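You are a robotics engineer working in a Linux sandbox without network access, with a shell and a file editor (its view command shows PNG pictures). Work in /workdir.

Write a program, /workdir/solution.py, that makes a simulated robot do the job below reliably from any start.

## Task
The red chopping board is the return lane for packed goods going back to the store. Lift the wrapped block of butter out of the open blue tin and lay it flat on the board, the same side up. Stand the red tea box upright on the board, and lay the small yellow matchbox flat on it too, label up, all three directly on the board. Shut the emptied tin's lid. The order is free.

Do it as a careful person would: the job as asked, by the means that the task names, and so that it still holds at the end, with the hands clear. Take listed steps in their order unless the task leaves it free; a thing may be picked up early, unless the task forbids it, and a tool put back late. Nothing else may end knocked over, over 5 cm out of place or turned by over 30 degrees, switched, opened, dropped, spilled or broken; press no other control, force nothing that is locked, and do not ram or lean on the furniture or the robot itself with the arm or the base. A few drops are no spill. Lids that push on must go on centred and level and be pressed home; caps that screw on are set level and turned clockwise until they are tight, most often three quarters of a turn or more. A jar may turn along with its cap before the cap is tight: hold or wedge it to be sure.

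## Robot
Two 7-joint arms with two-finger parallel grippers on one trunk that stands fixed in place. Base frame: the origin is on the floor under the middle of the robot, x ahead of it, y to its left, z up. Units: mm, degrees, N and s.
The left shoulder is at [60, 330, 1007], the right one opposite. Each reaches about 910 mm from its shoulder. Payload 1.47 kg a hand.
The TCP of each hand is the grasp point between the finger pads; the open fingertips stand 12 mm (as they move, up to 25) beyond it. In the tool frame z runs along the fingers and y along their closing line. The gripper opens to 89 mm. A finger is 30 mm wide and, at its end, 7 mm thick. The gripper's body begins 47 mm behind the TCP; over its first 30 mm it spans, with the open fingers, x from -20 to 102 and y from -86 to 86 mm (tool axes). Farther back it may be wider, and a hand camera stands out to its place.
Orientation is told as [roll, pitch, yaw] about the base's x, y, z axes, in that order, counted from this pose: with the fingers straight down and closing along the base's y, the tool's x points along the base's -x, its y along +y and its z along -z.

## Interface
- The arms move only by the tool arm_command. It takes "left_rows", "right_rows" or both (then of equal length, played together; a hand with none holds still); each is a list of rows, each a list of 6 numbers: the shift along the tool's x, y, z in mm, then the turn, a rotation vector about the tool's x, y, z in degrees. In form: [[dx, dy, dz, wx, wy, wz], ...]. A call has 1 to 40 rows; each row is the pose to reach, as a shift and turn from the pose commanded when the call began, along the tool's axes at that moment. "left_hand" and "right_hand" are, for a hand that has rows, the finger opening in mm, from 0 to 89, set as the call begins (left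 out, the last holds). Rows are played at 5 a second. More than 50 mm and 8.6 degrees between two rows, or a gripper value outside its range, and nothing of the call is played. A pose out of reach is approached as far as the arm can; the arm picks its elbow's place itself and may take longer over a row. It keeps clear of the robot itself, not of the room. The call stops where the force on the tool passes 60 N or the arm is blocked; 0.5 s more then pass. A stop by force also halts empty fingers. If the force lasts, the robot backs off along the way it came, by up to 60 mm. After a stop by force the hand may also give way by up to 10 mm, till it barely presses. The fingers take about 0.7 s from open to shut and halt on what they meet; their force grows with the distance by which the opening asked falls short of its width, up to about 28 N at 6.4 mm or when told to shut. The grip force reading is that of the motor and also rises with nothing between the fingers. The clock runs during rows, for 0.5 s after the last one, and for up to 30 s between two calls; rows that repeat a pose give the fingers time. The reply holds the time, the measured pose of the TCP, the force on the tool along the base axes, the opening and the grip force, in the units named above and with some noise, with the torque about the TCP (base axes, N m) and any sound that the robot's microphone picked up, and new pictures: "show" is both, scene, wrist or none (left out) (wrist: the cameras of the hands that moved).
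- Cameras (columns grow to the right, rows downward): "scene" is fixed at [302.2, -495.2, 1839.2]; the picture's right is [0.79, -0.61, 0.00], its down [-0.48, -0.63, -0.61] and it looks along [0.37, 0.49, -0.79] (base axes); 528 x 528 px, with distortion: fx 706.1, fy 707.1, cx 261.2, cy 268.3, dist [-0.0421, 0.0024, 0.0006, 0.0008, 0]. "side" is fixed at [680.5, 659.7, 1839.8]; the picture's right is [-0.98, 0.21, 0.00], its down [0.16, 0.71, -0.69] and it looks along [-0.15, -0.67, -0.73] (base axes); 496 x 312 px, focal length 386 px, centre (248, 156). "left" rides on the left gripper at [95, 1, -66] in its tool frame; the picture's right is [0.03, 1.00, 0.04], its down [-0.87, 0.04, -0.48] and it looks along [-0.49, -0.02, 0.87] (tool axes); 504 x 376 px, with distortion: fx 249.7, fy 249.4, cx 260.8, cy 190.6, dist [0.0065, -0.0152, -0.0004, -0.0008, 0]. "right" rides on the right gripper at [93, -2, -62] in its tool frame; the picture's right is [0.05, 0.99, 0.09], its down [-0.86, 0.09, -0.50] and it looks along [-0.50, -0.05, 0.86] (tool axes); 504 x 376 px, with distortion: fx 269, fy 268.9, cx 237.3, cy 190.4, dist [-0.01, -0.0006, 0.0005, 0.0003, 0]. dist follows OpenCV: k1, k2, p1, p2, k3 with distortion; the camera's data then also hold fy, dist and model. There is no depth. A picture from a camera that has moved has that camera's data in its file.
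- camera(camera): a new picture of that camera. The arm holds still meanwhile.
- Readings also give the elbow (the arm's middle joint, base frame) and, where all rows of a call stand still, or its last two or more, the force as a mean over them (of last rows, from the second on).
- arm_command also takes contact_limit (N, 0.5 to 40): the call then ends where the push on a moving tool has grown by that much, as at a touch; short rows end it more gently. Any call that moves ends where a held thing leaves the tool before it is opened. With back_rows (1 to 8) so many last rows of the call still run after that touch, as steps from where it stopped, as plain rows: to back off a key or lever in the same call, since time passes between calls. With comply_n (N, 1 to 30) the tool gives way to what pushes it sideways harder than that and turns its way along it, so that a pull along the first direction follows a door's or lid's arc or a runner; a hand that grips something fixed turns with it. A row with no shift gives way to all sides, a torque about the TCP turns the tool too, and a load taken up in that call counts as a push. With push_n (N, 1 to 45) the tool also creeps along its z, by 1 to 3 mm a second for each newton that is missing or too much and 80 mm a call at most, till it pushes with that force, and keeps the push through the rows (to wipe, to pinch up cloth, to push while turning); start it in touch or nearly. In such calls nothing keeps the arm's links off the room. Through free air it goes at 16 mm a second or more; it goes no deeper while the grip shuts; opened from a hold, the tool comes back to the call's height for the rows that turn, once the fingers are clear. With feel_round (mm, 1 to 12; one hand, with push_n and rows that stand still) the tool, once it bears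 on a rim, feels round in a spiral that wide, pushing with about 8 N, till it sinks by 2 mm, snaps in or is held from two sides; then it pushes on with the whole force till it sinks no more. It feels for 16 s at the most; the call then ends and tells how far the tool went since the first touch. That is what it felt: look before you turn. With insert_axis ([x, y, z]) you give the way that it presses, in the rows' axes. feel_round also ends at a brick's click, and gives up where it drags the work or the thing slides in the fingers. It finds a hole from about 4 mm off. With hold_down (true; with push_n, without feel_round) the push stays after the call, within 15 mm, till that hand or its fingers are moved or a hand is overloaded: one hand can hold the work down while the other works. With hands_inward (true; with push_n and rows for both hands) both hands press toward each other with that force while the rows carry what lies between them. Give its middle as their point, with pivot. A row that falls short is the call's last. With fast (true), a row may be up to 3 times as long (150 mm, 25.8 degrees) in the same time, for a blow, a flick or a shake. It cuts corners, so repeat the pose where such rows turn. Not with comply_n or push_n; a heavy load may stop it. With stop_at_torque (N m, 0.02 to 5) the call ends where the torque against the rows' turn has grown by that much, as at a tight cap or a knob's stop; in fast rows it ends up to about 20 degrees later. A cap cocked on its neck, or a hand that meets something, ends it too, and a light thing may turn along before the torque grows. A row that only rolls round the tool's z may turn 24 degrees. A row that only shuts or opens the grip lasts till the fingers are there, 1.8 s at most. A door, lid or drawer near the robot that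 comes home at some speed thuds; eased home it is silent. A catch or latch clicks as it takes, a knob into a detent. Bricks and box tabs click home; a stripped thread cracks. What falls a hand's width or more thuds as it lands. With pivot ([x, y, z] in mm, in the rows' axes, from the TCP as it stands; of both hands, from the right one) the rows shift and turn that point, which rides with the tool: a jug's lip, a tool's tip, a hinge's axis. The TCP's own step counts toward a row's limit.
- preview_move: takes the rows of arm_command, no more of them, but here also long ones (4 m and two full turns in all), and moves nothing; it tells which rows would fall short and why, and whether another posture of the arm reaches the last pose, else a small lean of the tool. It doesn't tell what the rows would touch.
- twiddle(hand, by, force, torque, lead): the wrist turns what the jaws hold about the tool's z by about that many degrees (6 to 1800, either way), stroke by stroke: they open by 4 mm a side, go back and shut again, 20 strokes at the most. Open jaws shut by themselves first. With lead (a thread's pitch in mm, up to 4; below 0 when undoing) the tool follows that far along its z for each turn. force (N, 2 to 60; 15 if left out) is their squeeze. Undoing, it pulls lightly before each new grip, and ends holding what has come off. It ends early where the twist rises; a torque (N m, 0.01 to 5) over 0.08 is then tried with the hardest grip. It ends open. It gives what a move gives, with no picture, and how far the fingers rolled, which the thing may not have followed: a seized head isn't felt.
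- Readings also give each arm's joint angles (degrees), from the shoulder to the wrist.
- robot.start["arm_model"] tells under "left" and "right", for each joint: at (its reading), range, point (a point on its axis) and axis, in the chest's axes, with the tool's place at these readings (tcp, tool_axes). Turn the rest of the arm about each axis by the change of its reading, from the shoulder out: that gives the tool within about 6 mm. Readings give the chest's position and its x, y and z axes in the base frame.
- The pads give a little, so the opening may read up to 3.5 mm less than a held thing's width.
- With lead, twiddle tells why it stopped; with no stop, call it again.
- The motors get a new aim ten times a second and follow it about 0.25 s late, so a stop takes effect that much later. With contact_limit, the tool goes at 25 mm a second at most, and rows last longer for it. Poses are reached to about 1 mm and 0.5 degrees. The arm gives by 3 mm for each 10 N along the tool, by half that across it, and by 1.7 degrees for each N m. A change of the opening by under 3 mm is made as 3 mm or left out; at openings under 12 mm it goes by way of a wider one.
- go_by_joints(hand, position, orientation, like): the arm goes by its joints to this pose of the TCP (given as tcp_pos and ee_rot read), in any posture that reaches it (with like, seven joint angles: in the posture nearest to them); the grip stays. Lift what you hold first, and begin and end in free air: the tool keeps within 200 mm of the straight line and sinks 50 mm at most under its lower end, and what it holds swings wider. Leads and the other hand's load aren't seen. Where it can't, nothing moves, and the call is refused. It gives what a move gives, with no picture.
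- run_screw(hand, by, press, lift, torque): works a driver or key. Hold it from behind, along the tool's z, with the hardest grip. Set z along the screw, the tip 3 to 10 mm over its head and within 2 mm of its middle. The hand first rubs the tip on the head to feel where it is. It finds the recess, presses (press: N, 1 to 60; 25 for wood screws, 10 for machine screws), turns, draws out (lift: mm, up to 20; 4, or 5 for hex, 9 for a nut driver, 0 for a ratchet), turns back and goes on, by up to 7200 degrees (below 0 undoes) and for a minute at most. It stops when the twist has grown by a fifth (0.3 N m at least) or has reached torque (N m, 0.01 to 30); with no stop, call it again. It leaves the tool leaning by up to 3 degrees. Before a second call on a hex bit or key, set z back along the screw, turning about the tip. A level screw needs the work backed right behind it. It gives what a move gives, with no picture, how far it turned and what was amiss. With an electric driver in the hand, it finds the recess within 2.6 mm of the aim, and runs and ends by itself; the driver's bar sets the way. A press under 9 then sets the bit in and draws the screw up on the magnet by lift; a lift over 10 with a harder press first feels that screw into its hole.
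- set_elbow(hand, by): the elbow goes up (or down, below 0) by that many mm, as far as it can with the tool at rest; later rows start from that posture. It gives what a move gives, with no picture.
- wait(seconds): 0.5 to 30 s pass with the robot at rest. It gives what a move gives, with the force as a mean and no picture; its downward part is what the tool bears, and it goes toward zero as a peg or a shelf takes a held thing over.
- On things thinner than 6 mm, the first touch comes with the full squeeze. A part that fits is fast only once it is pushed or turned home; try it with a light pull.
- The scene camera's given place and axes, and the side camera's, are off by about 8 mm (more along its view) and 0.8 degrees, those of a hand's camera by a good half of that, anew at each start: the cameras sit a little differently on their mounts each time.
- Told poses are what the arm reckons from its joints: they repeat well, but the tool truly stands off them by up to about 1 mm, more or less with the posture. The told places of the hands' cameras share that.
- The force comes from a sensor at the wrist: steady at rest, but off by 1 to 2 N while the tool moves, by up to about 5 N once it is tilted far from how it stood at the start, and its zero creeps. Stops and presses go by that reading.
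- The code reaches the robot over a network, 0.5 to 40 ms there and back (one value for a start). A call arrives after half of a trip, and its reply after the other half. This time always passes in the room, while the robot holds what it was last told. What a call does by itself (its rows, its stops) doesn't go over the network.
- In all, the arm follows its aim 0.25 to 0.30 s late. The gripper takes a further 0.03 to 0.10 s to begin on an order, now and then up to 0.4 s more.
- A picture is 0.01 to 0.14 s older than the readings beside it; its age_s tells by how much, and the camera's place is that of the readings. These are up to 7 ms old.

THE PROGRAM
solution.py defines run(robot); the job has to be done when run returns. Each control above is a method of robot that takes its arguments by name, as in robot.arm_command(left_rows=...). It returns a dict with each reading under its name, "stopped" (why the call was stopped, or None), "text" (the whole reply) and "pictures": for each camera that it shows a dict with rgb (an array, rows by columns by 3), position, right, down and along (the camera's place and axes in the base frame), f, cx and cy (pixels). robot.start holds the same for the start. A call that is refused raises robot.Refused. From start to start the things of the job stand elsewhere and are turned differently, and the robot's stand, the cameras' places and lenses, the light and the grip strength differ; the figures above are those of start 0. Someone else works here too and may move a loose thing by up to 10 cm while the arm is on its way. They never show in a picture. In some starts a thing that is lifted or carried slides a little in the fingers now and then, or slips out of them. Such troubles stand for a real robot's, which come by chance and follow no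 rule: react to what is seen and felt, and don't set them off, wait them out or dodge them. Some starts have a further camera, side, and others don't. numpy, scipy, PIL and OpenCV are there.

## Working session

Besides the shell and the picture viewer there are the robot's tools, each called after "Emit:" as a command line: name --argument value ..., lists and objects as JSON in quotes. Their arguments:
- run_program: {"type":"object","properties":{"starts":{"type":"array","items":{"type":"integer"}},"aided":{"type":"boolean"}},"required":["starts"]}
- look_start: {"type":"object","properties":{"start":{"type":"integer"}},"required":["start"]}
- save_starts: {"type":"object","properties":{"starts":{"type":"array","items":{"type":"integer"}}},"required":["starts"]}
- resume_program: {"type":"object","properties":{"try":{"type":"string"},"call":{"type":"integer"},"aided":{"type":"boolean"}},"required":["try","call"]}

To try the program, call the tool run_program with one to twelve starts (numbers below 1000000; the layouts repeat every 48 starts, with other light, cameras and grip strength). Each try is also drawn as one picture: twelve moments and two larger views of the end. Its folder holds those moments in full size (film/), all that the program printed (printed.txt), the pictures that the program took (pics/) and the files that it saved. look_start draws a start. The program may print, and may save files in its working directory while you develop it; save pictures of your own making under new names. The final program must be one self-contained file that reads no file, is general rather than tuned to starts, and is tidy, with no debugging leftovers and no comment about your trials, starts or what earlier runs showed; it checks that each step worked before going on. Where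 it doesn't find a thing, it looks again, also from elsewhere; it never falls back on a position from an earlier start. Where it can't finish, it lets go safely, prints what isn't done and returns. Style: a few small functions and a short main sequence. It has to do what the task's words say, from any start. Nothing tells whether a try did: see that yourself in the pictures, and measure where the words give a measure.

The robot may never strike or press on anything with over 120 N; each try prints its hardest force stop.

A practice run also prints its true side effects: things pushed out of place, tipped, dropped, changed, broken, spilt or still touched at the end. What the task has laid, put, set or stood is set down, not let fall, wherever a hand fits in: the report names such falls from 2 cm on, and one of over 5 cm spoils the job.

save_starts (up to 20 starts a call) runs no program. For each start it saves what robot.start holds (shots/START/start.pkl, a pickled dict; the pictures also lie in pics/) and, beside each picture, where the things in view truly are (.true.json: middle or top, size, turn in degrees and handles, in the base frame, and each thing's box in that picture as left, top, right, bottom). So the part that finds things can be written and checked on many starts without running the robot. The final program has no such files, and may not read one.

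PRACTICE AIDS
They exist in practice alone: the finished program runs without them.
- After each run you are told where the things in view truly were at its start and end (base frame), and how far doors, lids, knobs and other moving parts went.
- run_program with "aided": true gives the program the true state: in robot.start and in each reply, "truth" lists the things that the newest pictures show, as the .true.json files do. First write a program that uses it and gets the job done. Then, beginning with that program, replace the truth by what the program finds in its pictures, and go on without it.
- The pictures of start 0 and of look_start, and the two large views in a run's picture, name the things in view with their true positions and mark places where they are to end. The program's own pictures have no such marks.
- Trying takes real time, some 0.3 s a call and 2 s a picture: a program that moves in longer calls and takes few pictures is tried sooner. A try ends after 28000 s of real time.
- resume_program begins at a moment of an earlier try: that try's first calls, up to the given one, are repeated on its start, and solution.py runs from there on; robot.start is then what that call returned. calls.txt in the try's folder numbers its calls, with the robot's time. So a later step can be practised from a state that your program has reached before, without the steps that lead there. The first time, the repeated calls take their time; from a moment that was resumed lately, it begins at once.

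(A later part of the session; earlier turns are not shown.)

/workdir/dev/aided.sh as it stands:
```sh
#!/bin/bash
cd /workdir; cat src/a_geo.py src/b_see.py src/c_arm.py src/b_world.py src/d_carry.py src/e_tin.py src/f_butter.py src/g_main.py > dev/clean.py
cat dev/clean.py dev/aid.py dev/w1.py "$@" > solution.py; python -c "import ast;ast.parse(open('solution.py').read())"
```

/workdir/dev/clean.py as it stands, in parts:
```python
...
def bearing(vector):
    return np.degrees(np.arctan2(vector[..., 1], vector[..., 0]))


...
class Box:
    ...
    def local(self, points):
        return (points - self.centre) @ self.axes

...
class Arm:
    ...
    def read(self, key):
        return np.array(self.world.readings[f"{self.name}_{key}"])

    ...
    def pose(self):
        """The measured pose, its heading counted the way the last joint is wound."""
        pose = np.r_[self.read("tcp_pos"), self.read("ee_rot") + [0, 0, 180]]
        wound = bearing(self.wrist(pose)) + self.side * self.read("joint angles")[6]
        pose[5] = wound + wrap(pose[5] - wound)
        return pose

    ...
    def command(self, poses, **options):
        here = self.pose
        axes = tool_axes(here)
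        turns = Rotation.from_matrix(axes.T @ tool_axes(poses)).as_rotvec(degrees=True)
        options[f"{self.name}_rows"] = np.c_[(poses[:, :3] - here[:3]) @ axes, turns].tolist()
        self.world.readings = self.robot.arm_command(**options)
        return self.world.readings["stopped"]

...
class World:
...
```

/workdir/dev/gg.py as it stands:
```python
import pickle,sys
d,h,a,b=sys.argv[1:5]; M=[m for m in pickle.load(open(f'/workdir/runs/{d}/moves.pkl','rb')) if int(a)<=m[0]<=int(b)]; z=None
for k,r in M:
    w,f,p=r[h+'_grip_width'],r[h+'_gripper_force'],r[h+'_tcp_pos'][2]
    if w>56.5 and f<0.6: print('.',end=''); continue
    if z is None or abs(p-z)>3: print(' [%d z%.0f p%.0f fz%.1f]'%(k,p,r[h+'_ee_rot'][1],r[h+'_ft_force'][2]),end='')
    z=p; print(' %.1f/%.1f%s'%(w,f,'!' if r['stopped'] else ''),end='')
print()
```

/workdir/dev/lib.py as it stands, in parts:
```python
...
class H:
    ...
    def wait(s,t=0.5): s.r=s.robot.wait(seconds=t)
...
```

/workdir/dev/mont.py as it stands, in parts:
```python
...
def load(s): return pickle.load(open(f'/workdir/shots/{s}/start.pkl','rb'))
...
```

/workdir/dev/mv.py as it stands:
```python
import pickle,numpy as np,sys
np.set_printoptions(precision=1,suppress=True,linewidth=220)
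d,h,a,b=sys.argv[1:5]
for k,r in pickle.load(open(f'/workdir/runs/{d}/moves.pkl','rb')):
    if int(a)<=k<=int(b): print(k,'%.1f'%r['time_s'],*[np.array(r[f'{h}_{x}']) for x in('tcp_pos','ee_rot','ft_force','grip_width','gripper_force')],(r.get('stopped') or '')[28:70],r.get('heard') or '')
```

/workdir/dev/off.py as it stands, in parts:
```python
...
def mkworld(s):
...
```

```bash
cd /workdir && for s in 60 63 58 62 54; do echo $s; python dev/gg.py 052_start$s left 0 260 | sed 's/\.\.\.*/../g' | cut -c1-1400;  python dev/gg.py 052_start$s right 0 260 | sed 's/\.\.\.*/../g'| cut -c1-1400; done
```

```text
60
.. [30 z1013 p30 fz0.8] 69.2/5.8 69.2/4.8 69.2/5.6 [33 z1058 p30 fz-1.1] 69.2/5.1 69.2/4.8 [35 z1025 p30 fz-0.6] 69.2/5.4! 69.2/5.1!.. [46 z936 p15 fz0.4] 40.0/0.1 40.0/0.1 40.0/0.0 38.0/17.6 38.0/18.2 38.0/18.8 [52 z982 p15 fz-0.2] 38.0/18.3 38.0/18.1 [54 z948 p15 fz0.8] 38.0/17.9! 38.0/18.2!.. 52.8/2.0 52.8/1.8 52.8/2.3.. 52.0/2.5 52.0/2.7 52.0/3.0.. 52.0/2.6 52.0/2.7 52.0/1.8.. 51.6/3.1 51.6/3.7 51.6/3.2 56.4/0.1 56.4/0.1 56.4/0.0 51.2/3.7 51.2/3.8 51.2/3.4.. 51.6/3.1 51.6/3.6 51.6/3.1.. 50.8/5.6 50.8/5.8 50.8/5.4 [221 z990 p15 fz-2.8] 50.8/4.9 50.8/4.8 [223 z957 p15 fz-2.0] 50.8/4.8! 50.8/5.3!..
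.. [64 z1058 p35 fz-0.1] 30.0/0.0 [65 z1002 p35 fz0.1] 30.0/0.0 2.8/21.6 3.2/21.3 30.0/0.0 [69 z1058 p35 fz0.1] 30.0/0.1 [70 z1096 p34 fz-0.2] 30.0/0.0.. [84 z1047 p-0 fz0.1] 46.4/0.0 [85 z962 p0 fz0.4] 46.4/0.2 46.4/0.2 46.4/0.2 [88 z1047 p-0 fz-0.2] 46.4/0.2 [89 z1095 p34 fz0.1] 46.4/0.1.. [94 z1052 p0 fz0.0] 0.0/19.1 [95 z967 p-0 fz0.0] 0.0/19.5 0.0/19.5 0.0/19.3 [98 z1049 p0 fz-0.3] 0.0/19.2 [99 z1089 p29 fz-0.4] 0.0/19.4 [100 z1096 p34 fz-0.1] 0.0/19.4.. [105 z1053 p0 fz-0.1] 0.0/19.3 [106 z967 p-0 fz0.1] 0.0/19.2 0.0/19.4 0.0/19.6 [109 z1053 p0 fz-0.3] 0.0/19.3 [110 z1084 p25 fz-0.5] 0.0/19.5 [111 z1096 p34 fz-0.2] 0.0/19.4.. [122 z956 p-7 fz0.5] 52.8/2.2 52.8/2.1 52.8/2.2.. 52.0/2.3 52.0/2.7 52.0/2.5.. 52.0/2.6 52.0/2.0 52.0/2.5.. 51.6/3.2 51.6/3.7 51.6/3.3 56.4/0.2 56.4/0.1 56.4/0.0 51.2/3.8 51.2/4.5 51.2/4.1.. 51.6/2.8 51.6/3.3 51.6/3.3.. 50.8/5.2 50.8/5.0 50.8/5.4 [161 z1070 p-7 fz-3.5] 50.8/4.7 [162 z985 p-7 fz-3.1] 50.8/4.6 [163 z952 p-7 fz-1.8] 50.8/5.0! 50.8/5.2!.. [237 z1014 p0 fz1.8] 60.0/1.2! 60.4/2.2!..
63
.. [32 z1004 p30 fz1.0] 69.2/5.6 69.2/5.8 69.2/5.6 [35 z1049 p30 fz-0.8] 69.2/5.3 69.2/6.1 [37 z1016 p30 fz-0.7] 68.9/6.9! 68.9/6.6!.. [49 z928 p15 fz0.3] 39.5/0.1 39.5/0.0 39.5/0.1 38.0/18.7 38.0/18.4 38.0/18.1 [55 z972 p15 fz-0.3] 38.0/18.6 38.0/18.8 [57 z940 p15 fz1.0] 38.0/18.7! 38.0/18.0!.. [195 z936 p15 fz0.4] 52.5/1.4 52.5/1.1 52.5/1.7 56.4/0.0 56.4/0.1 56.4/0.1 50.7/3.0 50.7/2.7 50.7/2.5.. 51.5/1.9 51.5/2.2 51.5/2.3.. 50.7/2.9 50.7/3.3 50.7/3.0.. 51.2/3.0 51.2/3.0 51.2/3.2.. 51.2/3.0 51.2/3.0 51.2/2.9.. 50.7/4.6 50.7/3.9 50.4/4.2 [234 z981 p15 fz-2.7] 50.4/4.0 50.4/3.2 [236 z948 p15 fz-1.7] 50.4/3.4! 50.4/3.6!..
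.. [67 z1049 p25 fz0.3] 29.6/0.0 [68 z994 p25 fz0.6] 29.6/0.0 2.9/25.5 2.9/25.6 29.9/0.1 [72 z1050 p25 fz0.3] 29.9/0.1 [73 z1086 p34 fz0.4] 29.9/0.1.. [88 z1047 p0 fz0.0] 46.0/0.0 [89 z962 p0 fz0.3] 46.0/0.2 [90 z959 p-0 fz-0.1] 46.0/0.1 46.0/0.1 [92 z1043 p0 fz-0.1] 46.0/0.0 [93 z1085 p27 fz0.7] 46.0/0.0 46.0/0.1.. [99 z1044 p-0 fz-0.5] 0.0/23.2 [100 z959 p-0 fz-0.4] 0.0/22.6 0.0/22.9 0.0/22.0 [103 z1043 p-0 fz-0.1] 0.0/22.9 [104 z1080 p27 fz0.4] 0.0/22.7 [105 z1087 p34 fz0.4] 0.0/22.9.. [109 z1043 p0 fz0.6] 0.0/23.2 [110 z958 p-0 fz0.6] 0.0/22.4 0.0/22.2 0.0/23.1 [113 z1044 p0 fz0.3] 0.0/22.6 [114 z1087 p34 fz0.5] 0.0/23.2.. [119 z1042 p0 fz-0.4] 0.0/22.6 [120 z959 p0 fz-0.2] 0.0/22.9 0.0/22.1 0.0/22.7 [123 z1042 p-0 fz-0.2] 0.0/22.8 [124 z1084 p30 fz0.2] 0.0/22.6 [125 z1088 p34 fz0.6] 0.0/22.4.. [136 z945 p-0 fz0.7] 52.5/1.4 52.5/1.8 52.5/1.7.. 51.2/2.8 50.7/3.1 51.2/2.9.. 51.5/2.3 51.5/2.0 51.5/2.2.. 50.7/3.9 50.7/3.3 50.7/3.1.. 51.2/2.8 51.2/3.1 51.2/3.5.. 51.2/2.8 51.2/3.3 51.2/3.2.. 50.7/3.8 50.7/3.9 50.7/4.2 [175 z1060 p-0 fz-2.6] 50.4/3.5 [176 z974 p-1 fz-2.6] 50.4/3.6 [177 z941 p-1 fz-2.6] 50.4/3.4! 50.4/3.5!.. [252 z1005 p1 fz3.6] 60.1/0.9! 60.1/1.3!..
58
.. [32 z1013 p30 fz2.2] 69.7/5.8 69.7/6.6 69.7/6.1 [35 z1057 p30 fz0.1] 69.7/5.9 69.7/6.2 [37 z1023 p30 fz1.9] 69.7/6.4! 69.7/5.6!.. [48 z937 p30 fz1.5] 40.0/0.1 40.0/0.0 40.0/0.1 38.1/18.9 38.1/18.9 38.1/18.7 [54 z982 p30 fz1.0] 38.1/18.8 38.1/18.7 [56 z950 p30 fz2.0] 38.1/18.6! 38.1/18.4!.. [149 z945 p30 fz1.8] 54.0/5.6 54.0/5.9 54.0/6.1 [152 z991 p30 fz-1.0] 54.0/5.9 54.0/5.7 54.0/5.6 [155 z957 p30 fz-0.3] 54.0/5.9! 54.0/6.0!..
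.. [66 z1057 p25 fz-0.1] 30.0/0.0 [67 z1002 p25 fz0.0] 30.0/0.1 2.8/25.0 2.8/25.9 30.0/0.1 [71 z1058 p25 fz-0.6] 30.0/0.1 [72 z1095 p34 fz-0.4] 30.0/0.1.. [87 z1051 p-0 fz-0.6] 0.0/20.5 [88 z967 p-0 fz-0.4] 0.0/20.4 0.0/21.0 0.0/20.9 [91 z1051 p0 fz-0.9] 0.0/21.0 [92 z1081 p23 fz-0.4] 0.0/20.6 [93 z1096 p34 fz-0.2] 0.0/21.0.. [98 z1050 p-0 fz-0.4] 0.0/18.9 [99 z965 p-0 fz0.1] 0.0/19.3 0.0/19.1 0.0/18.6 [102 z1051 p0 fz-0.3] 0.0/19.1 [103 z1085 p27 fz-0.4] 0.0/18.5 [104 z1096 p34 fz-0.5] 0.0/19.0.. [108 z1047 p-0 fz0.0] 46.5/0.0 [109 z962 p-0 fz0.2] 46.5/0.1 46.5/0.1 46.5/0.2 [112 z1046 p-0 fz-0.4] 46.5/0.0 [113 z1096 p34 fz0.0] 46.5/0.0.. [124 z955 p1 fz0.6] 54.3/7.4 54.3/7.2 54.3/6.7 [127 z1069 p1 fz-2.3] 54.3/6.9 [128 z983 p1 fz-1.9] 54.3/6.0 [129 z950 p1 fz-1.7] 54.3/6.4! 54.0/5.9!.. [170 z1012 p0 fz2.0] 60.5/1.6! 60.5/0.6!..
62
..
.. [38 z1019 p45 fz-0.2] 70.0/7.0 70.0/7.2 70.0/7.9 [41 z1065 p45 fz-1.6] 70.0/7.4 70.0/7.4 [43 z1032 p45 fz0.2] 70.0/7.4! 69.6/6.7!.. [55 z936 p15 fz0.1] 39.6/0.0 39.6/0.0 39.6/0.2 38.0/18.9 38.0/18.0 38.0/18.7 [61 z981 p15 fz-0.5] 38.0/18.2 38.0/18.3 [63 z947 p15 fz0.1] 38.0/18.4! 38.0/18.8!.. [72 z1057 p25 fz-0.3] 30.0/0.0 [73 z1002 p25 fz-0.1] 29.7/0.1 2.6/25.2 2.6/25.5 30.0/0.1 [77 z1057 p25 fz-0.5] 30.0/0.0 [78 z1096 p34 fz-0.3] 30.0/0.1.. [92 z1044 p-0 fz-0.3] 0.0/22.6 [93 z964 p-0 fz-0.1] 0.0/21.7! 0.0/22.5! 0.0/22.6 0.0/23.2 0.0/22.4 [98 z1044 p-0 fz-0.4] 0.0/22.2 [99 z1096 p34 fz-0.4] 0.0/23.0.. [104 z1052 p-0 fz0.2] 0.0/19.1 [105 z966 p0 fz0.4] 0.0/18.9 0.0/19.2 0.0/19.2 [108 z1050 p-0 fz0.0] 0.0/18.7 [109 z1090 p30 fz-0.5] 0.0/18.7 [110 z1095 p34 fz-0.2] 0.0/19.2.. [118 z945 p8 fz0.1] 56.8/0.9 56.8/0.9 56.8/0.9 53.5/4.4 53.5/3.9 53.5/4.2 56.4/0.1 56.4/0.1 56.4/0.0 52.8/7.4 52.8/6.5 52.8/7.0 [130 z1059 p8 fz-1.9] 52.8/6.6 [131 z986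 p8 fz-1.9] 52.8/6.4 [132 z954 p8 fz-1.4] 52.8/6.3! 52.8/6.2!.. [145 z1012 p0 fz2.2] 60.1/1.3! 60.4/1.9!..
54
.. [36 z1010 p30 fz0.6] 69.6/6.8 69.6/6.5 69.6/7.0 [39 z1055 p30 fz-0.8] 69.6/6.6 69.6/6.9 [41 z1021 p30 fz-0.5] 69.6/6.8! 69.6/6.5!.. [52 z932 p15 fz0.1] 39.6/0.0 39.6/0.0 39.6/0.0 37.9/17.6 37.9/17.7 37.9/18.0 [58 z977 p15 fz-0.1] 37.9/18.0 37.9/17.6 [60 z944 p15 fz0.5] 37.9/18.2! 37.9/17.8!.. [69 z1054 p25 fz0.4] 30.0/0.0 [70 z1000 p25 fz0.4] 30.0/0.1 2.8/22.8 2.8/23.3 30.0/0.0 [74 z1054 p25 fz-0.2] 30.0/0.0 [75 z1092 p34 fz0.3] 30.0/0.1.. [90 z1055 p-0 fz0.1] 46.8/0.0 [91 z970 p0 fz0.4] 46.8/0.1 46.8/0.0 46.8/0.1 [94 z1056 p0 fz-0.1] 46.8/0.0 [95 z1078 p21 fz-0.3] 46.8/0.0 [96 z1092 p34 fz0.2] 46.8/0.1.. [101 z1048 p0 fz0.2] 0.0/19.6 [102 z964 p0 fz0.2] 0.0/20.0 0.0/19.7 0.0/19.5 [105 z1049 p0 fz0.1] 0.0/20.0 [106 z1075 p21 fz0.0] 0.0/20.1 [107 z1093 p34 fz-0.2] 0.0/19.4.. [112 z1048 p0 fz0.2] 0.0/20.2 [113 z963 p-0 fz0.1] 0.0/20.2 0.0/20.5 0.0/20.5 [116 z1047 p0 fz-0.2] 0.0/20.2 [117 z1084 p22 fz-0.3] 0.0/20.1 [118 z1093 p34 fz-0.1] 0.0/20.8.. [123 z1056 p-0 fz-0.1] 45.6/0.1 [124 z971 p-0 fz0.3] 45.6/0.1 45.6/0.1 45.6/0.1 [127 z1056 p0 fz-0.3] 45.6/0.0 [128 z1091 p32 fz0.2] 45.6/0.0 45.6/0.2.. [134 z1048 p0 fz0.2] 0.0/21.1 [135 z962 p0 fz-0.1] 0.0/20.8 0.0/19.9 0.0/20.5 [138 z1047 p-0 fz-0.2] 0.0/20.4 [139 z1089 p21 fz-0.3] 0.0/20.4 [140 z1092 p34 fz-0.3] 0.0/20.0.. [148 z950 p1 fz-0.2] 56.4/0.3 56.4/0.2 56.4/0.4 53.6/4.5 53.6/4.5 53.6/4.5.. 53.2/4.7 53.2/4.5 53.2/5.0.. 53
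..
```

```bash
cd /workdir && python dev/mv.py 052_start57 right 92 128; grep -n "grasp\|lift_butter" runs/050_start35/trace.txt runs/052_start52/trace.txt runs/052_start63/trace.txt runs/052_start61/trace.txt
```

```text
92 213.2 [ 582.  -219.6  970.5] [20.8  0.1 67.4] [ 0.7  1.7 -0.3] 46.8 0.1  
93 214.9 [ 582.1 -219.6 1054.5] [20.8  0.1 67.4] [ 0.6  1.7 -0.6] 46.4 0.1  
94 220.2 [ 595.2 -209.  1089.9] [ -0.2  33.9 167.2] [-0.7 -3.  -0.9] 46.8 0.1  
95 222.2 [ 594.7 -209.4 1090.2] [ -0.2  33.9 167.2] [-0.6 -3.  -1. ] 88.8 0.1  
97 228.6 [ 640.  -212.  1058.3] [  6.7   8.8 -65.5] [0.1 0.1 0.4] 88.8 0.1  
98 230.2 [ 647.3 -211.1 1053.7] [  8.2   4.3 -43. ] [0.  0.1 0.2] 88.8 0.0  
99 231.9 [ 647.3 -211.1 1053.7] [  8.2   4.3 -43. ] [0. 0. 0.] 68.0 0.1  
100 236.8 [ 647.7 -211.7  948.1] [  8.2   4.4 -43. ] [0.  0.  0.1] 68.0 0.0  
101 238.0 [ 642.3 -218.8  948.1] [  0.1   4.2 -42.9] [ 0.5  0.5 -0.1] 68.0 0.1  
102 239.7 [ 641.8 -218.5  948.7] [  0.1   4.1 -42.9] [ 0.2  0.5 -0.1] 56.8 0.0  
103 240.9 [ 641.8 -218.6  948.6] [  0.1   4.1 -42.9] [ 0.2  0.5 -0.1] 56.8 0.0  
104 242.1 [ 641.8 -218.6  948.6] [  0.1   4.1 -42.9] [ 0.3  0.6 -0.1] 56.8 0.0  
105 243.8 [ 641.9 -218.5  948.8] [  0.1   4.1 -42.9] [0.4 0.6 0.4] 52.4 2.1  
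106 245.0 [ 641.9 -218.5  948.8] [  0.1   4.1 -42.9] [0.5 0.7 0.5] 52.8 1.7  
107 246.2 [ 641.9 -218.5  948.8] [  0.1   4.1 -42.9] [0.3 0.7 0.4] 52.4 1.3  
108 248.0 [ 641.9 -218.5  948.8] [  0.1   4.1 -42.9] [ 0.1  0.5 -0.2] 56.4 0.1  
109 249.2 [ 641.9 -218.6  948.7] [  0.1   4.1 -42.9] [ 0.2  0.5 -0.1] 56.4 0.0  
110 250.4 [ 641.9 -218.6  948.7] [  0.1   4.1 -42.9] [ 0.2  0.5 -0.1] 56.4 0.1  
111 252.1 [ 642.  -218.5  949. ] [  0.2   4.1 -42.9] [0.8 0.7 0.5] 51.6 2.4  
112 253.3 [ 642.  -218.5  949. ] [  0.2   4.1 -42.9] [0.7 0.7 0.5] 51.6 3.2  
113 254.5 [ 642.  -218.6  949. ] [  0.2   4.1 -42.9] [0.6 0.6 0.5] 51.6 2.7  
114 256.2 [ 641.8 -218.6  947.8] [  0.2   4.1 -42.9] [0.1 0.5 0. ] 56.4 0.1  
115 257.4 [ 641.8 -218.6  947.7] [  0.2   4.1 -42.9] [0.1 0.4 0.1] 56.4 0.0  
116 258.6 [ 641.8 -218.6  947.7] [  0.2   4.1 -42.9] [0.1 0.5 0.1] 56.4 0.0  
117 260.4 [ 641.9 -218.4  948.5] [  0.2   4.1 -42.9] [0.5 0.4 0.1] 51.6 2.6  
118 261.6 [ 641.9 -218.4  948.5] [  0.2   4.1 -42.9] [0.  0.4 0.1] 51.6 2.8  
119 262.8 [ 641.9 -218.4  948.5] [  0.2   4.1 -42.9] [0.3 0.4 0.1] 51.6 2.1  
120 264.5 [ 641.9 -218.4  948.5] [  0.2   4.1 -42.9] [ 0.2  0.4 -0.1] 57.2 0.1  
121 265.7 [ 641.9 -218.4  948.5] [  0.2   4.1 -42.9] [ 0.   0.3 -0.1] 57.2 0.1  
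122 266.9 [ 641.9 -218.5  948.5] [  0.2   4.1 -42.9] [ 0.1  0.3 -0.2] 57.2 0.0  
123 268.6 [ 642.  -218.4  948.8] [  0.1   4.1 -42.9] [0.5 0.9 2.3] 50.8 4.4  
124 269.8 [ 642.  -218.4  948.8] [  0.1   4.1 -42.9] [0.5 0.9 2.4] 50.8 4.5  
125 271.0 [ 642.  -218.4  948.8] [  0.1   4.1 -42.9] [0.4 0.9 2.4] 50.8 4.3  
126 273.3 [ 642.4 -217.2 1062.7] [  0.    4.1 -42.9] [-0.2  0.  -3. ] 50.4 3.2  
127 278.9 [611.9 -26.9 978.9] [  0.1   4.2 178.9] [-0.2 -0.5 -2.7] 50.4 3.9  
128 281.2 [611.2 -26.3 944.6] [  0.1   4.1 179.1] [ 0.  -0.3 -2. ] 50.4 4.3 ): the force on the tool changed by as muc 
runs/050_start35/trace.txt:47:   grasp m3.0 o76 [  -5.7    0.1 -140. ] left 1.6
runs/050_start35/trace.txt:49:grasp_butter right t=281 call 123
runs/050_start35/trace.txt:67:   grasp m4.5 o70 [  -1.     2.3 -140. ] left 0.8
runs/050_start35/trace.txt:69:grasp_butter right t=478 call 237
runs/050_start35/trace.txt:86:   grasp m4.5 o70 [   0.9    0.7 -140. ] left 0.9
runs/050_start35/trace.txt:88:grasp_butter right t=664 call 346
runs/050_start35/trace.txt:105:   grasp m4.5 o70 [  -0.2    0.6 -140. ] left 0.4
runs/050_start35/trace.txt:107:grasp_butter right t=849 call 455
runs/052_start52/trace.txt:53:   grasp m4.5 o68 [-6.1  0.6 41.3] left 1.0
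runs/052_start52/trace.txt:71:   grasp m4.5 o68 [-0.5  1.6 41. ] left 0.4
runs/052_start52/trace.txt:73:lift_butter t=411 call 192
runs/052_start63/trace.txt:54:   grasp m4.5 o68 [ -1.8  -0.4 -34.4] left 0.6
runs/052_start63/trace.txt:56:lift_butter t=393 call 175
runs/052_start61/trace.txt:38:   grasp m4.5 o68 [ -8.7  -2.1 -34.4] left 0.7
runs/052_start61/trace.txt:40:lift_butter t=210 call 95
```

```bash
cd /workdir && python - <<'E'
import pickle,collections
M=pickle.load(open('runs/055_start52/moves.pkl','rb'))
print(collections.Counter(r['stopped'] for k,r in M if k>=0))
E
cat > dev/x8.py <<'E'
def _run(robot):
    w=World(robot); arm=min(w.arms,key=lambda a:a.pose[2]); p0=arm.pose
    def go(o,n=5,poses=None,**k):
        arm.opening=o; arm.command(np.array([p0]*n if poses is None else poses),**{arm.name+'_hand':o},**k); return '!' if w.readings['stopped'] else ''
    def test(start,o,N=10,**k):
        out=[]
        for i in range(N):
            go(start,3)
            s=go(o,**k); a=arm.read('gripper_force'); w.readings=robot.wait(seconds=1.5); b=arm.read('gripper_force')
            out.append('%s%s%.1f/%.1f'%(s,'(%.0f)'%a if abs(a-b)>1.5 else '',arm.read('grip_width'),b))
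        print(start,o,*out,flush=True)
    test(68,49,15); test(68,48,10); test(68,49,3); test(68,47,10); test(68,49,3); test(68,46,6); test(68,48,3); go(68)
E
dev/aided.sh dev/x8.py; python dev/mv.py 052_start61 right 84 96
```

```text
Counter({None: 318, 'stopped in row 5 (left hand): the held thing left the tool; the commanded pose is now the measured one': 31, 'stopped in row 4 (left hand): the held thing left the tool; the commanded pose is now the measured one': 2})
84 189.8 [ 566.7 -260.3 1065. ] [ -7.2   3.9 -51.2] [-0.3  0.7  0.1] 88.4 0.0  
85 191.3 [ 599.8 -277.2 1060.1] [ -8.5  -2.2 -27.3] [ 0.7 -0.3 -0.1] 88.4 0.1  
86 193.3 [ 598.6 -276.9 1060.2] [ -8.5  -2.3 -27.2] [ 0.4 -0.1  0. ] 67.6 0.1  
87 198.0 [ 599.9 -275.6  955.4] [ -8.5  -1.8 -27.2] [0.4 0.  0.1] 67.6 0.1  
88 199.1 [ 603.3 -269.2  955.4] [  0.   -2.3 -27.7] [ 0.  -0.1  0.1] 67.6 0.2  
89 200.8 [ 603.3 -269.6  955.7] [ -0.1  -2.4 -27.7] [ 0.  -1.7  1.3] 56.8 1.3  
90 202.0 [ 603.3 -269.6  955.7] [ -0.1  -2.3 -27.7] [-0.2 -1.8  1.2] 56.8 1.1  
91 203.2 [ 603.3 -269.6  955.7] [ -0.1  -2.3 -27.7] [ 0.  -1.8  1.3] 56.8 1.1  
92 204.9 [ 603.4 -268.6  955.8] [ -0.2  -2.4 -27.7] [-0.2 -0.5  0.4] 54.4 6.2  
93 206.2 [ 603.4 -268.6  955.8] [ -0.2  -2.4 -27.7] [-0.3 -0.4  0.3] 54.4 6.5  
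94 207.3 [ 603.4 -268.6  955.8] [ -0.2  -2.4 -27.7] [-0.4 -0.3  0.3] 54.4 6.4  
95 209.5 [ 603.8 -269.3 1070.4] [ -0.1  -2.3 -27.6] [ 0.3 -0.1 -2.7] 54.4 6.3  
96 215.2 [ 534.5  -61.4 1001. ] [  -0.1   -2.4 -143.8] [ 0.   0.1 -2.4] 54.4 6.6  
```

Emit:
resume_program --try "052_start57" --call 101 --aided true

```text
start 57: the program ran to its end; ended at 473 s after 151 calls; force stops 0; side effects: biscuit tin was pushed out of place; picture: runs/056_start57/film.png
truly, at the start (base frame, mm): butter middle [709.0, -240.0, 921.0], turned -30.0 degrees; chopping board middle [805.0, 90.0, 905.0], turned 179.0 degrees; tea box middle [510.0, -53.0, 959.0], turned -129.0 degrees; matchbox middle [522.0, 120.0, 907.0], turned -37.0 degrees; pantry tin lid middle [766.0, -248.0, 1066.0], turned to 77.0 degrees (shut 0.0, open 105.0); matchbox tray middle [522.0, 120.0, 905.0], slid to 0.0 (shut 0.0, open 38.0)
truly, at the end (base frame, mm): butter middle [644.0, -221.0, 921.0], turned -43.0 degrees; chopping board middle [805.0, 90.0, 905.0], turned 179.0 degrees; tea box middle [779.0, 211.0, 971.0], turned -1.0 degrees; matchbox middle [762.0, 76.0, 919.0], turned -16.0 degrees; pantry tin lid middle [728.0, -240.0, 1064.0], turned to 104.1 degrees (shut 0.0, open 105.0); pantry tin middle [647.0, -222.0, 949.0], turned -102.0 degrees; matchbox tray middle [762.0, 76.0, 917.0], slid to 0.0 (shut 0.0, open 38.0); thermos flask middle [908.0, -396.0, 1037.0], turned -136.0 degrees; biscuit pack middle [626.0, -240.0, 608.0], turned -102.0 degrees; straw tin middle [990.0, -238.0, 999.0], turned -164.0 degrees; glass bowl middle [984.0, -75.0, 950.0], turned -111.0 degrees; straw tin lid middle [990.0, -238.0, 1106.0], turned -164.0 degrees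; mate cup middle [674.0, 434.0, 947.0], turned -154.0 degrees; bag tub middle [665.0, -291.0, 589.0], turned -92.0 degrees; lid middle [908.0, -396.0, 1181.0], turned -136.0 degrees; storage jar middle [799.0, -626.0, 973.0], turned -121.0 degrees
truly, parts that move: pantry tin lid turns from 0 (shut) to 105 (open) degrees: 77 at the start, 76.9 to 104.1 on the way, 104.1 at the end; matchbox tray slides from 0 (shut) to 38 (open) mm: 0 at the start, 0 to 0 on the way, 0 at the end
68 49 50.8/4.6 50.4/4.8 50.8/3.6 50.4/4.3 50.0/6.1 50.8/4.2 50.4/4.9 50.0/5.3 50.8/4.4 50.4/4.9 50.0/5.5 50.8/4.6 50.4/5.3 50.0/5.6 50.8/5.1
68 48 50.0/6.1 50.0/6.9 50.0/5.6 50.0/7.6 50.0/5.8 50.0/7.5 50.0/5.8 50.0/7.5 50.0/6.0 50.0/7.6
68 49 50.4/4.9 50.4/5.3 50.8/4.5
68 47 49.6/8.5 49.6/8.7 49.6/8.5 49.6/9.0 49.6/8.0 49.6/8.3 49.6/8.2 49.6/8.4 49.6/8.4 49.6/8.6
68 49 50.4/4.9 50.0/5.7 50.8/4.7
68 46 48.8/9.6 48.8/10.3 48.8/8.7 48.4/9.5 48.8/9.9 48.8/8.1
68 48 49.6/5.1 49.2/6.3 49.6/4.3
t=473 calls 151
```

```bash
cd /workdir && sed -i 's/^    test(68,49,15).*/    test(68,52,4); test(68,50,3); test(68,52,2); test(68,49,3); test(68,52,2); test(68,48,3); test(68,52,2); test(68,49,2); go(68)/' dev/x8.py && dev/aided.sh dev/x8.py && tail -3 solution.py
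```

```text
            out.append('%s%s%.1f/%.1f'%(s,'(%.0f)'%a if abs(a-b)>1.5 else '',arm.read('grip_width'),b))
        print(start,o,*out,flush=True)
    test(68,52,4); test(68,50,3); test(68,52,2); test(68,49,3); test(68,52,2); test(68,48,3); test(68,52,2); test(68,49,2); go(68)
```

Emit:
resume_program --try "052_start61" --call 88 --aided true

```text
start 61: the program ran to its end; ended at 306 s after 64 calls; force stops 0; side effects: biscuit tin was pushed out of place; picture: runs/057_start61/film.png
truly, at the start (base frame, mm): butter middle [674.0, -276.0, 929.0], turned 151.0 degrees; chopping board middle [748.0, 35.0, 913.0], turned 168.0 degrees; tea box middle [513.0, -159.0, 967.0], turned -16.0 degrees; matchbox middle [531.0, 235.0, 915.0], turned -149.0 degrees; pantry tin lid middle [734.0, -252.0, 1074.0], turned to 81.3 degrees (shut 0.0, open 105.0); matchbox tray middle [531.0, 235.0, 912.0], slid to 0.0 (shut 0.0, open 38.0)
truly, at the end (base frame, mm): butter middle [609.0, -273.0, 929.0], turned 152.0 degrees; chopping board middle [749.0, 35.0, 913.0], turned 168.0 degrees; tea box middle [748.0, 162.0, 979.0], turned -12.0 degrees; matchbox middle [707.0, 32.0, 927.0], turned 168.0 degrees; pantry tin lid middle [690.0, -256.0, 1072.0], turned to 102.4 degrees (shut 0.0, open 105.0); pantry tin middle [610.0, -266.0, 957.0], turned -83.0 degrees; mate cup middle [511.0, 354.0, 954.0], turned -149.0 degrees; matchbox tray middle [707.0, 32.0, 924.0], slid to 0.0 (shut 0.0, open 38.0); biscuit pack middle [586.0, -298.0, 616.0], turned -95.0 degrees; kettle lid middle [597.0, 617.0, 1057.0], turned 180.0 degrees; glass bowl middle [939.0, -110.0, 957.0], turned -110.0 degrees; thermos flask middle [937.0, -419.0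, 1044.0], turned 161.0 degrees; bag tub middle [631.0, -345.0, 597.0], turned -85.0 degrees; straw tin middle [996.0, -323.0, 1007.0], turned 172.0 degrees; stove kettle middle [602.0, 643.0, 1026.0], turned -100.0 degrees; straw tin lid middle [996.0, -323.0, 1113.0], turned 172.0 degrees
truly, parts that move: pantry tin lid turns from 0 (shut) to 105 (open) degrees: 81.3 at the start, 81.2 to 102.4 on the way, 102.4 at the end; matchbox tray slides from 0 (shut) to 38 (open) mm: 0 at the start, 0 to 0 on the way, 0 at the end; gas cooker oven knob turns from 0 (shut) to 210 (open) degrees: -0 at the start, -0 to -0 on the way, -0 at the end; gas cooker small ring knob turns from 0 (shut) to 160 (open) degrees: -0 at the start, -0 to -0 on the way, -0 at the end
68 52 54.4/7.3 54.4/5.5 54.4/6.2 54.4/5.5
68 50 54.0/10.4 54.0/10.7 54.0/10.6
68 52 54.4/7.1 54.4/5.8
68 49 53.6/13.8 53.6/13.4 53.6/13.5
68 52 54.0/6.9 54.4/6.6
68 48 53.6/15.7 53.6/15.9 53.6/16.0
68 52 54.4/6.4 54.4/5.7
68 49 53.6/13.2 53.6/12.2
t=306 calls 64
```

```bash
cd /workdir && cp -r src dev/src_old6 && cat dev/t3.py dev/sub.py; sed -n 20,50p runs/052_start55/trace.txt; head -5 runs/052_start55/printed.txt; python dev/mv.py 052_start55 right 68 82
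```

```text
# kinematic dry run of the plans on the saved layouts
exec(open('/workdir/dev/off.py').read())
_pd=put_down; out=[]
def put_down(world,arm,name,hold,h):
    _pd(world,arm,name,hold,h); out.append('%s:%s%.0f%s'%(name[0],arm.name[0].upper(),hold[4],np.round(world.things['board'].local(world.things[name].centre)[:2]).astype(int)))
_c=FArm.command
def cmd(s,poses,**o):
    _c(s,poses,**o); wr=s.wrist(poses); s.minx=min(getattr(s,'minx',999),wr[:,0].min())
FArm.command=cmd
def go(st):
    w=mkworld(st); t0=time.time(); out.clear(); out.append('yaw %.0f'%w.things['tin'].yaw)
    try:
        tin=w.things['tin']; b=w.things['butter']; w.things['butter']=Box(tin.point(0,0,-28),tin.yaw+np.copysign(39,wrap(b.yaw-tin.yaw,180)),b.size)
        for n in ('tea box','matchbox','butter'): step=n; bring_to_board(w,n)
        out.append('pull %.0f'%np.linalg.norm(w.things['tin'].centre-w.tin_home.centre))
        step='lid'; shut_lid(w); step='back'; push_tin_back(w); step='park'
        for a in w.arms: a.park()
    except Trouble as e: out.append('TROUBLE %s %s'%(step,e))
    return ' '.join([str(st),*out,'rows %d minx %s %.0fs'%(w.rows,[int(getattr(a,'minx',999)) for a in w.arms],time.time()-t0)])
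with mp.Pool(2) as pool:
    for o in pool.imap(go,list(map(int,sys.argv[1:])) or [s for s in range(36) if s!=7]): print(o,flush=True)
def sub(f,*pairs):
    f=f if '/' in f else '/workdir/src/'+f
    s=open(f).read()
    for a,b in pairs:
        assert s.count(a)==1,(f,a,s.count(a)); s=s.replace(a,b)
    open(f,'w').write(s)
   grip tea box 66 68.5 6.9
pick_up tea box t=106 call 43
   see tea box #14 s1.02 moved 1 err [ 0.4 -0.1  0.4] -0.1
put_down right tea box t=117 call 49
   see matchbox #15 s1.25 moved 3 err [-0.6  0.1  0.4] -0.8
   see matchbox #16 s1.25 moved 1 err [-0.1  0.2  0.4] -0.8
   grip matchbox 35 38.1 17.8
pick_up matchbox t=140 call 62
   see matchbox #17 s1.25 moved 1 err [-0.9 -0.6  0.4] -0.4
put_down right matchbox t=152 call 69
   see tin #18 s1.20 moved 4 err [-1.3  0.4  0.4] -0.4 lid 103/101
   see butter #18 s0.99 moved 31 err [-1.1  0.6  0.4] -0.9 rel [-4.7  6.8] 26
drag_tin right t=171 call 78
clear_hands t=178 call 81
   see tin #23 s1.19 moved 1 err [-2.1 -0.2  0.4] 0.2 lid 95/101
   see board #24 s0.98 moved 2 err [-5.  -0.1  0.4] -1.1
   see tea box #25 s1.15 moved 4 err [-3.  -0.7  0.4] -0.8
   see matchbox #26 s1.24 moved 1 err [-0.3 -0.   0.4] -0.5
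   see tin #26 s1.20 moved 0 err [-2.2 -0.4  0.4] 0.1 lid 96/101
   see board #26 s1.03 moved 3 err [-3.9  2.4  0.4] -1.0
   see tea box #26 s1.16 moved 1 err [-3.3 -0.6  0.4] -1.0
   see matchbox #26 s1.24 moved 0 err [-0.2 -0.1  0.4] -0.3
   cup [708.5 -83.  944.9] 1.73
   see butter #26 s0.76 moved 5 err [-2.9 -2.4  0.4] -3.9 rel [-3.2  7.4] 24
clear_hands t=208 call 95
   see tin #31 s1.20 moved 0 err [-2.3 -0.5  0.4] 0.2 lid 96/101
   see board #32 s0.98 moved 2 err [-3.6  1.4  0.4] -1.4
   see tea box #33 s1.17 moved 1 err [-3.6 -0.8  0.4] -0.8
   see matchbox #34 s1.24 moved 1 err [-0.4 -0.5  0.4] -0.6
   see tin #34 s1.20 moved 0 err [-2.3 -0.6  0.4] 0.2 lid 95/101
   see board #34 s0.98 moved 0 err [-3.8  1.2  0.4] -1.4
bring_to_board: the right hand has no room or reach
bring_to_board: the right hand has no room or reach
bring_to_board: the right hand has no room or reach
bring_to_board: the right hand has no room or reach
bring_to_board: the right hand has no room or reach
68 152.2 [ 561.3 -445.2 1017.1] [  0.1  14.6 163.2] [ 0.1  0.3 -0.3] 88.4 0.1  
70 155.7 [ 328.  -554.5 1086.4] [ -0.5  34.1 128.8] [ 0.   0.7 -0.2] 88.4 0.1  
72 158.3 [ 299.8 -639.9 1049.9] [  0.1  25.  128.9] [ 0.1  0.3 -0.1] 88.4 0.1  
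73 160.5 [ 299.7 -640.  1049.8] [  0.1  25.1 128.9] [ 0.2  0.4 -0.2] 30.3 0.1  
74 163.4 [ 300.  -640.1  993.9] [  0.3  24.6 128.9] [ 0.3  0.3 -0.5] 30.3 0.1  
75 165.4 [ 300.1 -639.8  994. ] [  0.2  24.7 128.9] [ 0.7 -0.4 -0.1] 3.0 24.7  
76 167.9 [ 250.6 -578.   993.9] [  0.2  24.4 128.7] [-0.5  1.   1.8] 3.3 24.0  
77 169.7 [ 250.6 -578.   993.9] [  0.   24.9 128.7] [ 0.   0.2 -0.4] 30.0 0.0  
78 171.1 [ 250.8 -577.9 1049.4] [  0.   24.9 128.7] [-0.1  0.5 -0.1] 30.0 0.0  
79 171.8 [ 251.  -577.9 1061.9] [  0.1  24.9 128.7] [ 0.2  0.3 -0.4] 30.0 0.1  
80 175.4 [ 429.3 -350.5 1240.7] [   0.1   44.9 -164.7] [ 0.2  0.5 -0.4] 30.0 0.0  
81 177.6 [ 429.1 -350.6 1240.6] [   0.1   44.9 -164.8] [ 0.1  0.4 -0.7] 88.8 0.1  
```

View /workdir/runs/052_start55/film.png

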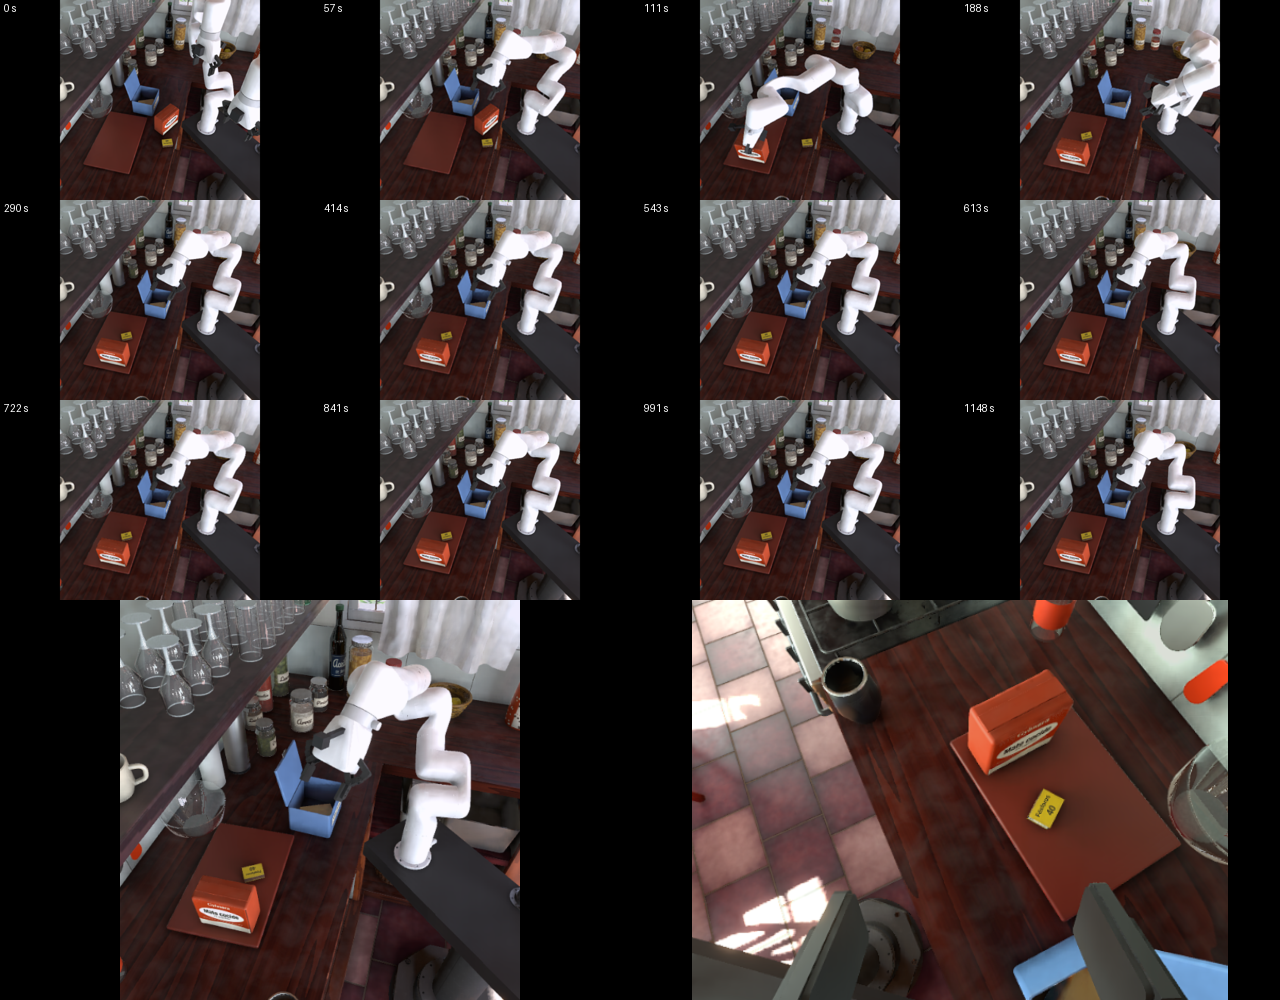

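```bash
cd /workdir && cat dev/off.py && cat > /tmp/l.py <<'E'
exec(open('/workdir/dev/off.py').read())
R=[]
for st in range(36):
    try: w=mkworld(st)
    except Exception as e: print(st,'ERR',repr(e)); continue
    t=w.things['tin']; b=w.things['board']; a=min(w.arms,key=lambda a:np.linalg.norm(t.centre-a.shoulder)); d=t.centre-a.shoulder
    R.append((np.linalg.norm(d[:2]),'%d %s d%.0f bear %.0f yaw %.0f board %.0f %s rel %s'%(st,a.name[0],np.linalg.norm(d[:2]),bearing(d),t.yaw,b.yaw,b.centre[:2].round(),b.local(t.centre)[:2].round())))
for r in sorted(R): print(r[1])
E
python /tmp/l.py
```

```text
import os; os.environ["OMP_NUM_THREADS"]=os.environ["OPENBLAS_NUM_THREADS"]="1"
import sys,time,multiprocessing as mp; sys.path.insert(0,'/workdir/dev')
from truth import *
src=''.join(open('/workdir/src/'+f).read() for f in ('a_geo.py','b_see.py','c_arm.py','b_world.py','d_carry.py','e_tin.py','f_butter.py','g_main.py'))
open('/tmp/all.py','w').write(src)
exec(compile(src,'/tmp/all.py','exec')); exec(open('/workdir/dev/aid.py').read())
cv2.setNumThreads(1)
def say(*a): pass
class FArm(Arm):
    pose=None
    def command(s,poses,**o):
        s.pose=poses[-1].copy(); s.world.rows+=len(poses)
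    def feel(s,goal,limit=3):
        d=20 if s.load is not None else 0
        s.pose=shifted(goal,UP*d); return d
    def read(s,k): return {'grip_width':s.opening+2,'gripper_force':10,'ft_force':np.zeros(3)}[k]
    def look(s): return None
    def raise_elbow(s): pass
    def grip_force(s): return 11*(s.opening in (35,52,67))
def mkworld(s):
    class R: pass
    r=R(); r.start=load(s); r.Refused=KeyError; r.start['truth']=list(truth(s).values()); spy=Spy(r); w=World(spy)
    for n in ('board','tin','lid','butter','tea box','matchbox','cup'):
        if spy.box(n) is not None: w.things[n]=spy.box(n)
    b=w.things['board']; b.yaw=w.things['tin'].yaw+wrap(b.yaw-w.things['tin'].yaw,180)
    w.counter=b.centre[2]-6; w.rows=0; poses=[a.pose for a in w.arms]
    w.arms=[FArm(w,'left'),FArm(w,'right')]
    for a,p in zip(w.arms,poses): a.pose=p
    w.locate=lambda *a:0; w.views=[View(p) for p in r.start['pictures'].values()]; w.locate_all(); w.views=[]
    return w
7 ERR KeyError('pantry tin lid')
31 r d451 bear -45 yaw -56 board -58 [ 665. -450.] rel [  16. -346.]
14 r d464 bear -28 yaw -42 board -50 [ 718. -356.] rel [ -14. -311.]
19 r d477 bear -29 yaw -38 board -33 [ 725. -361.] rel [ -99. -302.]
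6 l d567 bear 1 yaw 51 board 35 [489. 595.] rel [ -35. -290.]
1 l d571 bear 4 yaw 54 board 37 [440. 660.] rel [ -21. -343.]
20 r d596 bear 9 yaw 5 board -13 [760.  88.] rel [ -36. -342.]
2 l d597 bear 7 yaw 33 board 47 [448. 672.] rel [ -55. -331.]
5 r d607 bear 10 yaw 2 board -4 [730. 104.] rel [ -49. -333.]
15 r d618 bear 13 yaw -3 board -6 [735. 119.] rel [ -40. -315.]
13 r d621 bear 7 yaw 7 board -12 [748.  35.] rel [  -9. -303.]
34 r d627 bear 15 yaw 1 board 0 [752. 123.] rel [ -86. -291.]
3 r d628 bear 2 yaw 7 board 2 [768. -11.] rel [ -91. -297.]
24 r d631 bear 9 yaw -22 board -13 [779.  68.] rel [ -27. -310.]
28 r d634 bear 8 yaw 12 board 2 [752. 104.] rel [ -76. -346.]
21 r d639 bear 17 yaw 0 board -12 [731. 184.] rel [   8. -331.]
10 r d640 bear 5 yaw -7 board -10 [774.   4.] rel [ -26. -292.]
25 r d647 bear 4 yaw -20 board -17 [788. -11.] rel [   3. -290.]
0 r d652 bear 12 yaw -6 board -8 [757. 155.] rel [ -11. -351.]
8 r d655 bear 15 yaw 3 board -1 [769. 144.] rel [ -69. -310.]
26 r d657 bear 9 yaw 6 board 2 [781.  76.] rel [ -82. -300.]
9 r d661 bear 8 yaw -12 board -1 [805.  90.] rel [ -85. -329.]
17 r d661 bear 10 yaw -9 board 5 [662. 195.] rel [  13. -412.]
22 r d661 bear 15 yaw 12 board 8 [743. 204.] rel [ -95. -349.]
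27 r d664 bear 18 yaw 14 board 6 [752. 185.] rel [ -94. -297.]
32 r d669 bear 21 yaw 5 board 3 [722. 245.] rel [ -55. -333.]
23 r d672 bear 15 yaw 6 board -4 [752. 172.] rel [ -18. -336.]
18 r d681 bear 9 yaw -18 board 6 [783. 133.] rel [ -88. -346.]
11 r d681 bear 8 yaw -12 board -7 [818.  81.] rel [ -44. -324.]
12 r d686 bear 18 yaw 9 board -5 [741. 224.] rel [  -1. -340.]
16 r d688 bear 13 yaw -1 board 2 [774. 144.] rel [ -55. -316.]
30 r d697 bear 4 yaw -2 board 1 [793.  55.] rel [ -44. -334.]
33 r d698 bear 15 yaw 10 board -7 [677. 252.] rel [ 105. -390.]
29 r d718 bear 8 yaw -1 board -19 [823.  91.] rel [  55. -318.]
35 r d719 bear 15 yaw 7 board 13 [761. 165.] rel [ -76. -297.]
4 r d723 bear 16 yaw 1 board 5 [777. 186.] rel [ -50. -315.]
```

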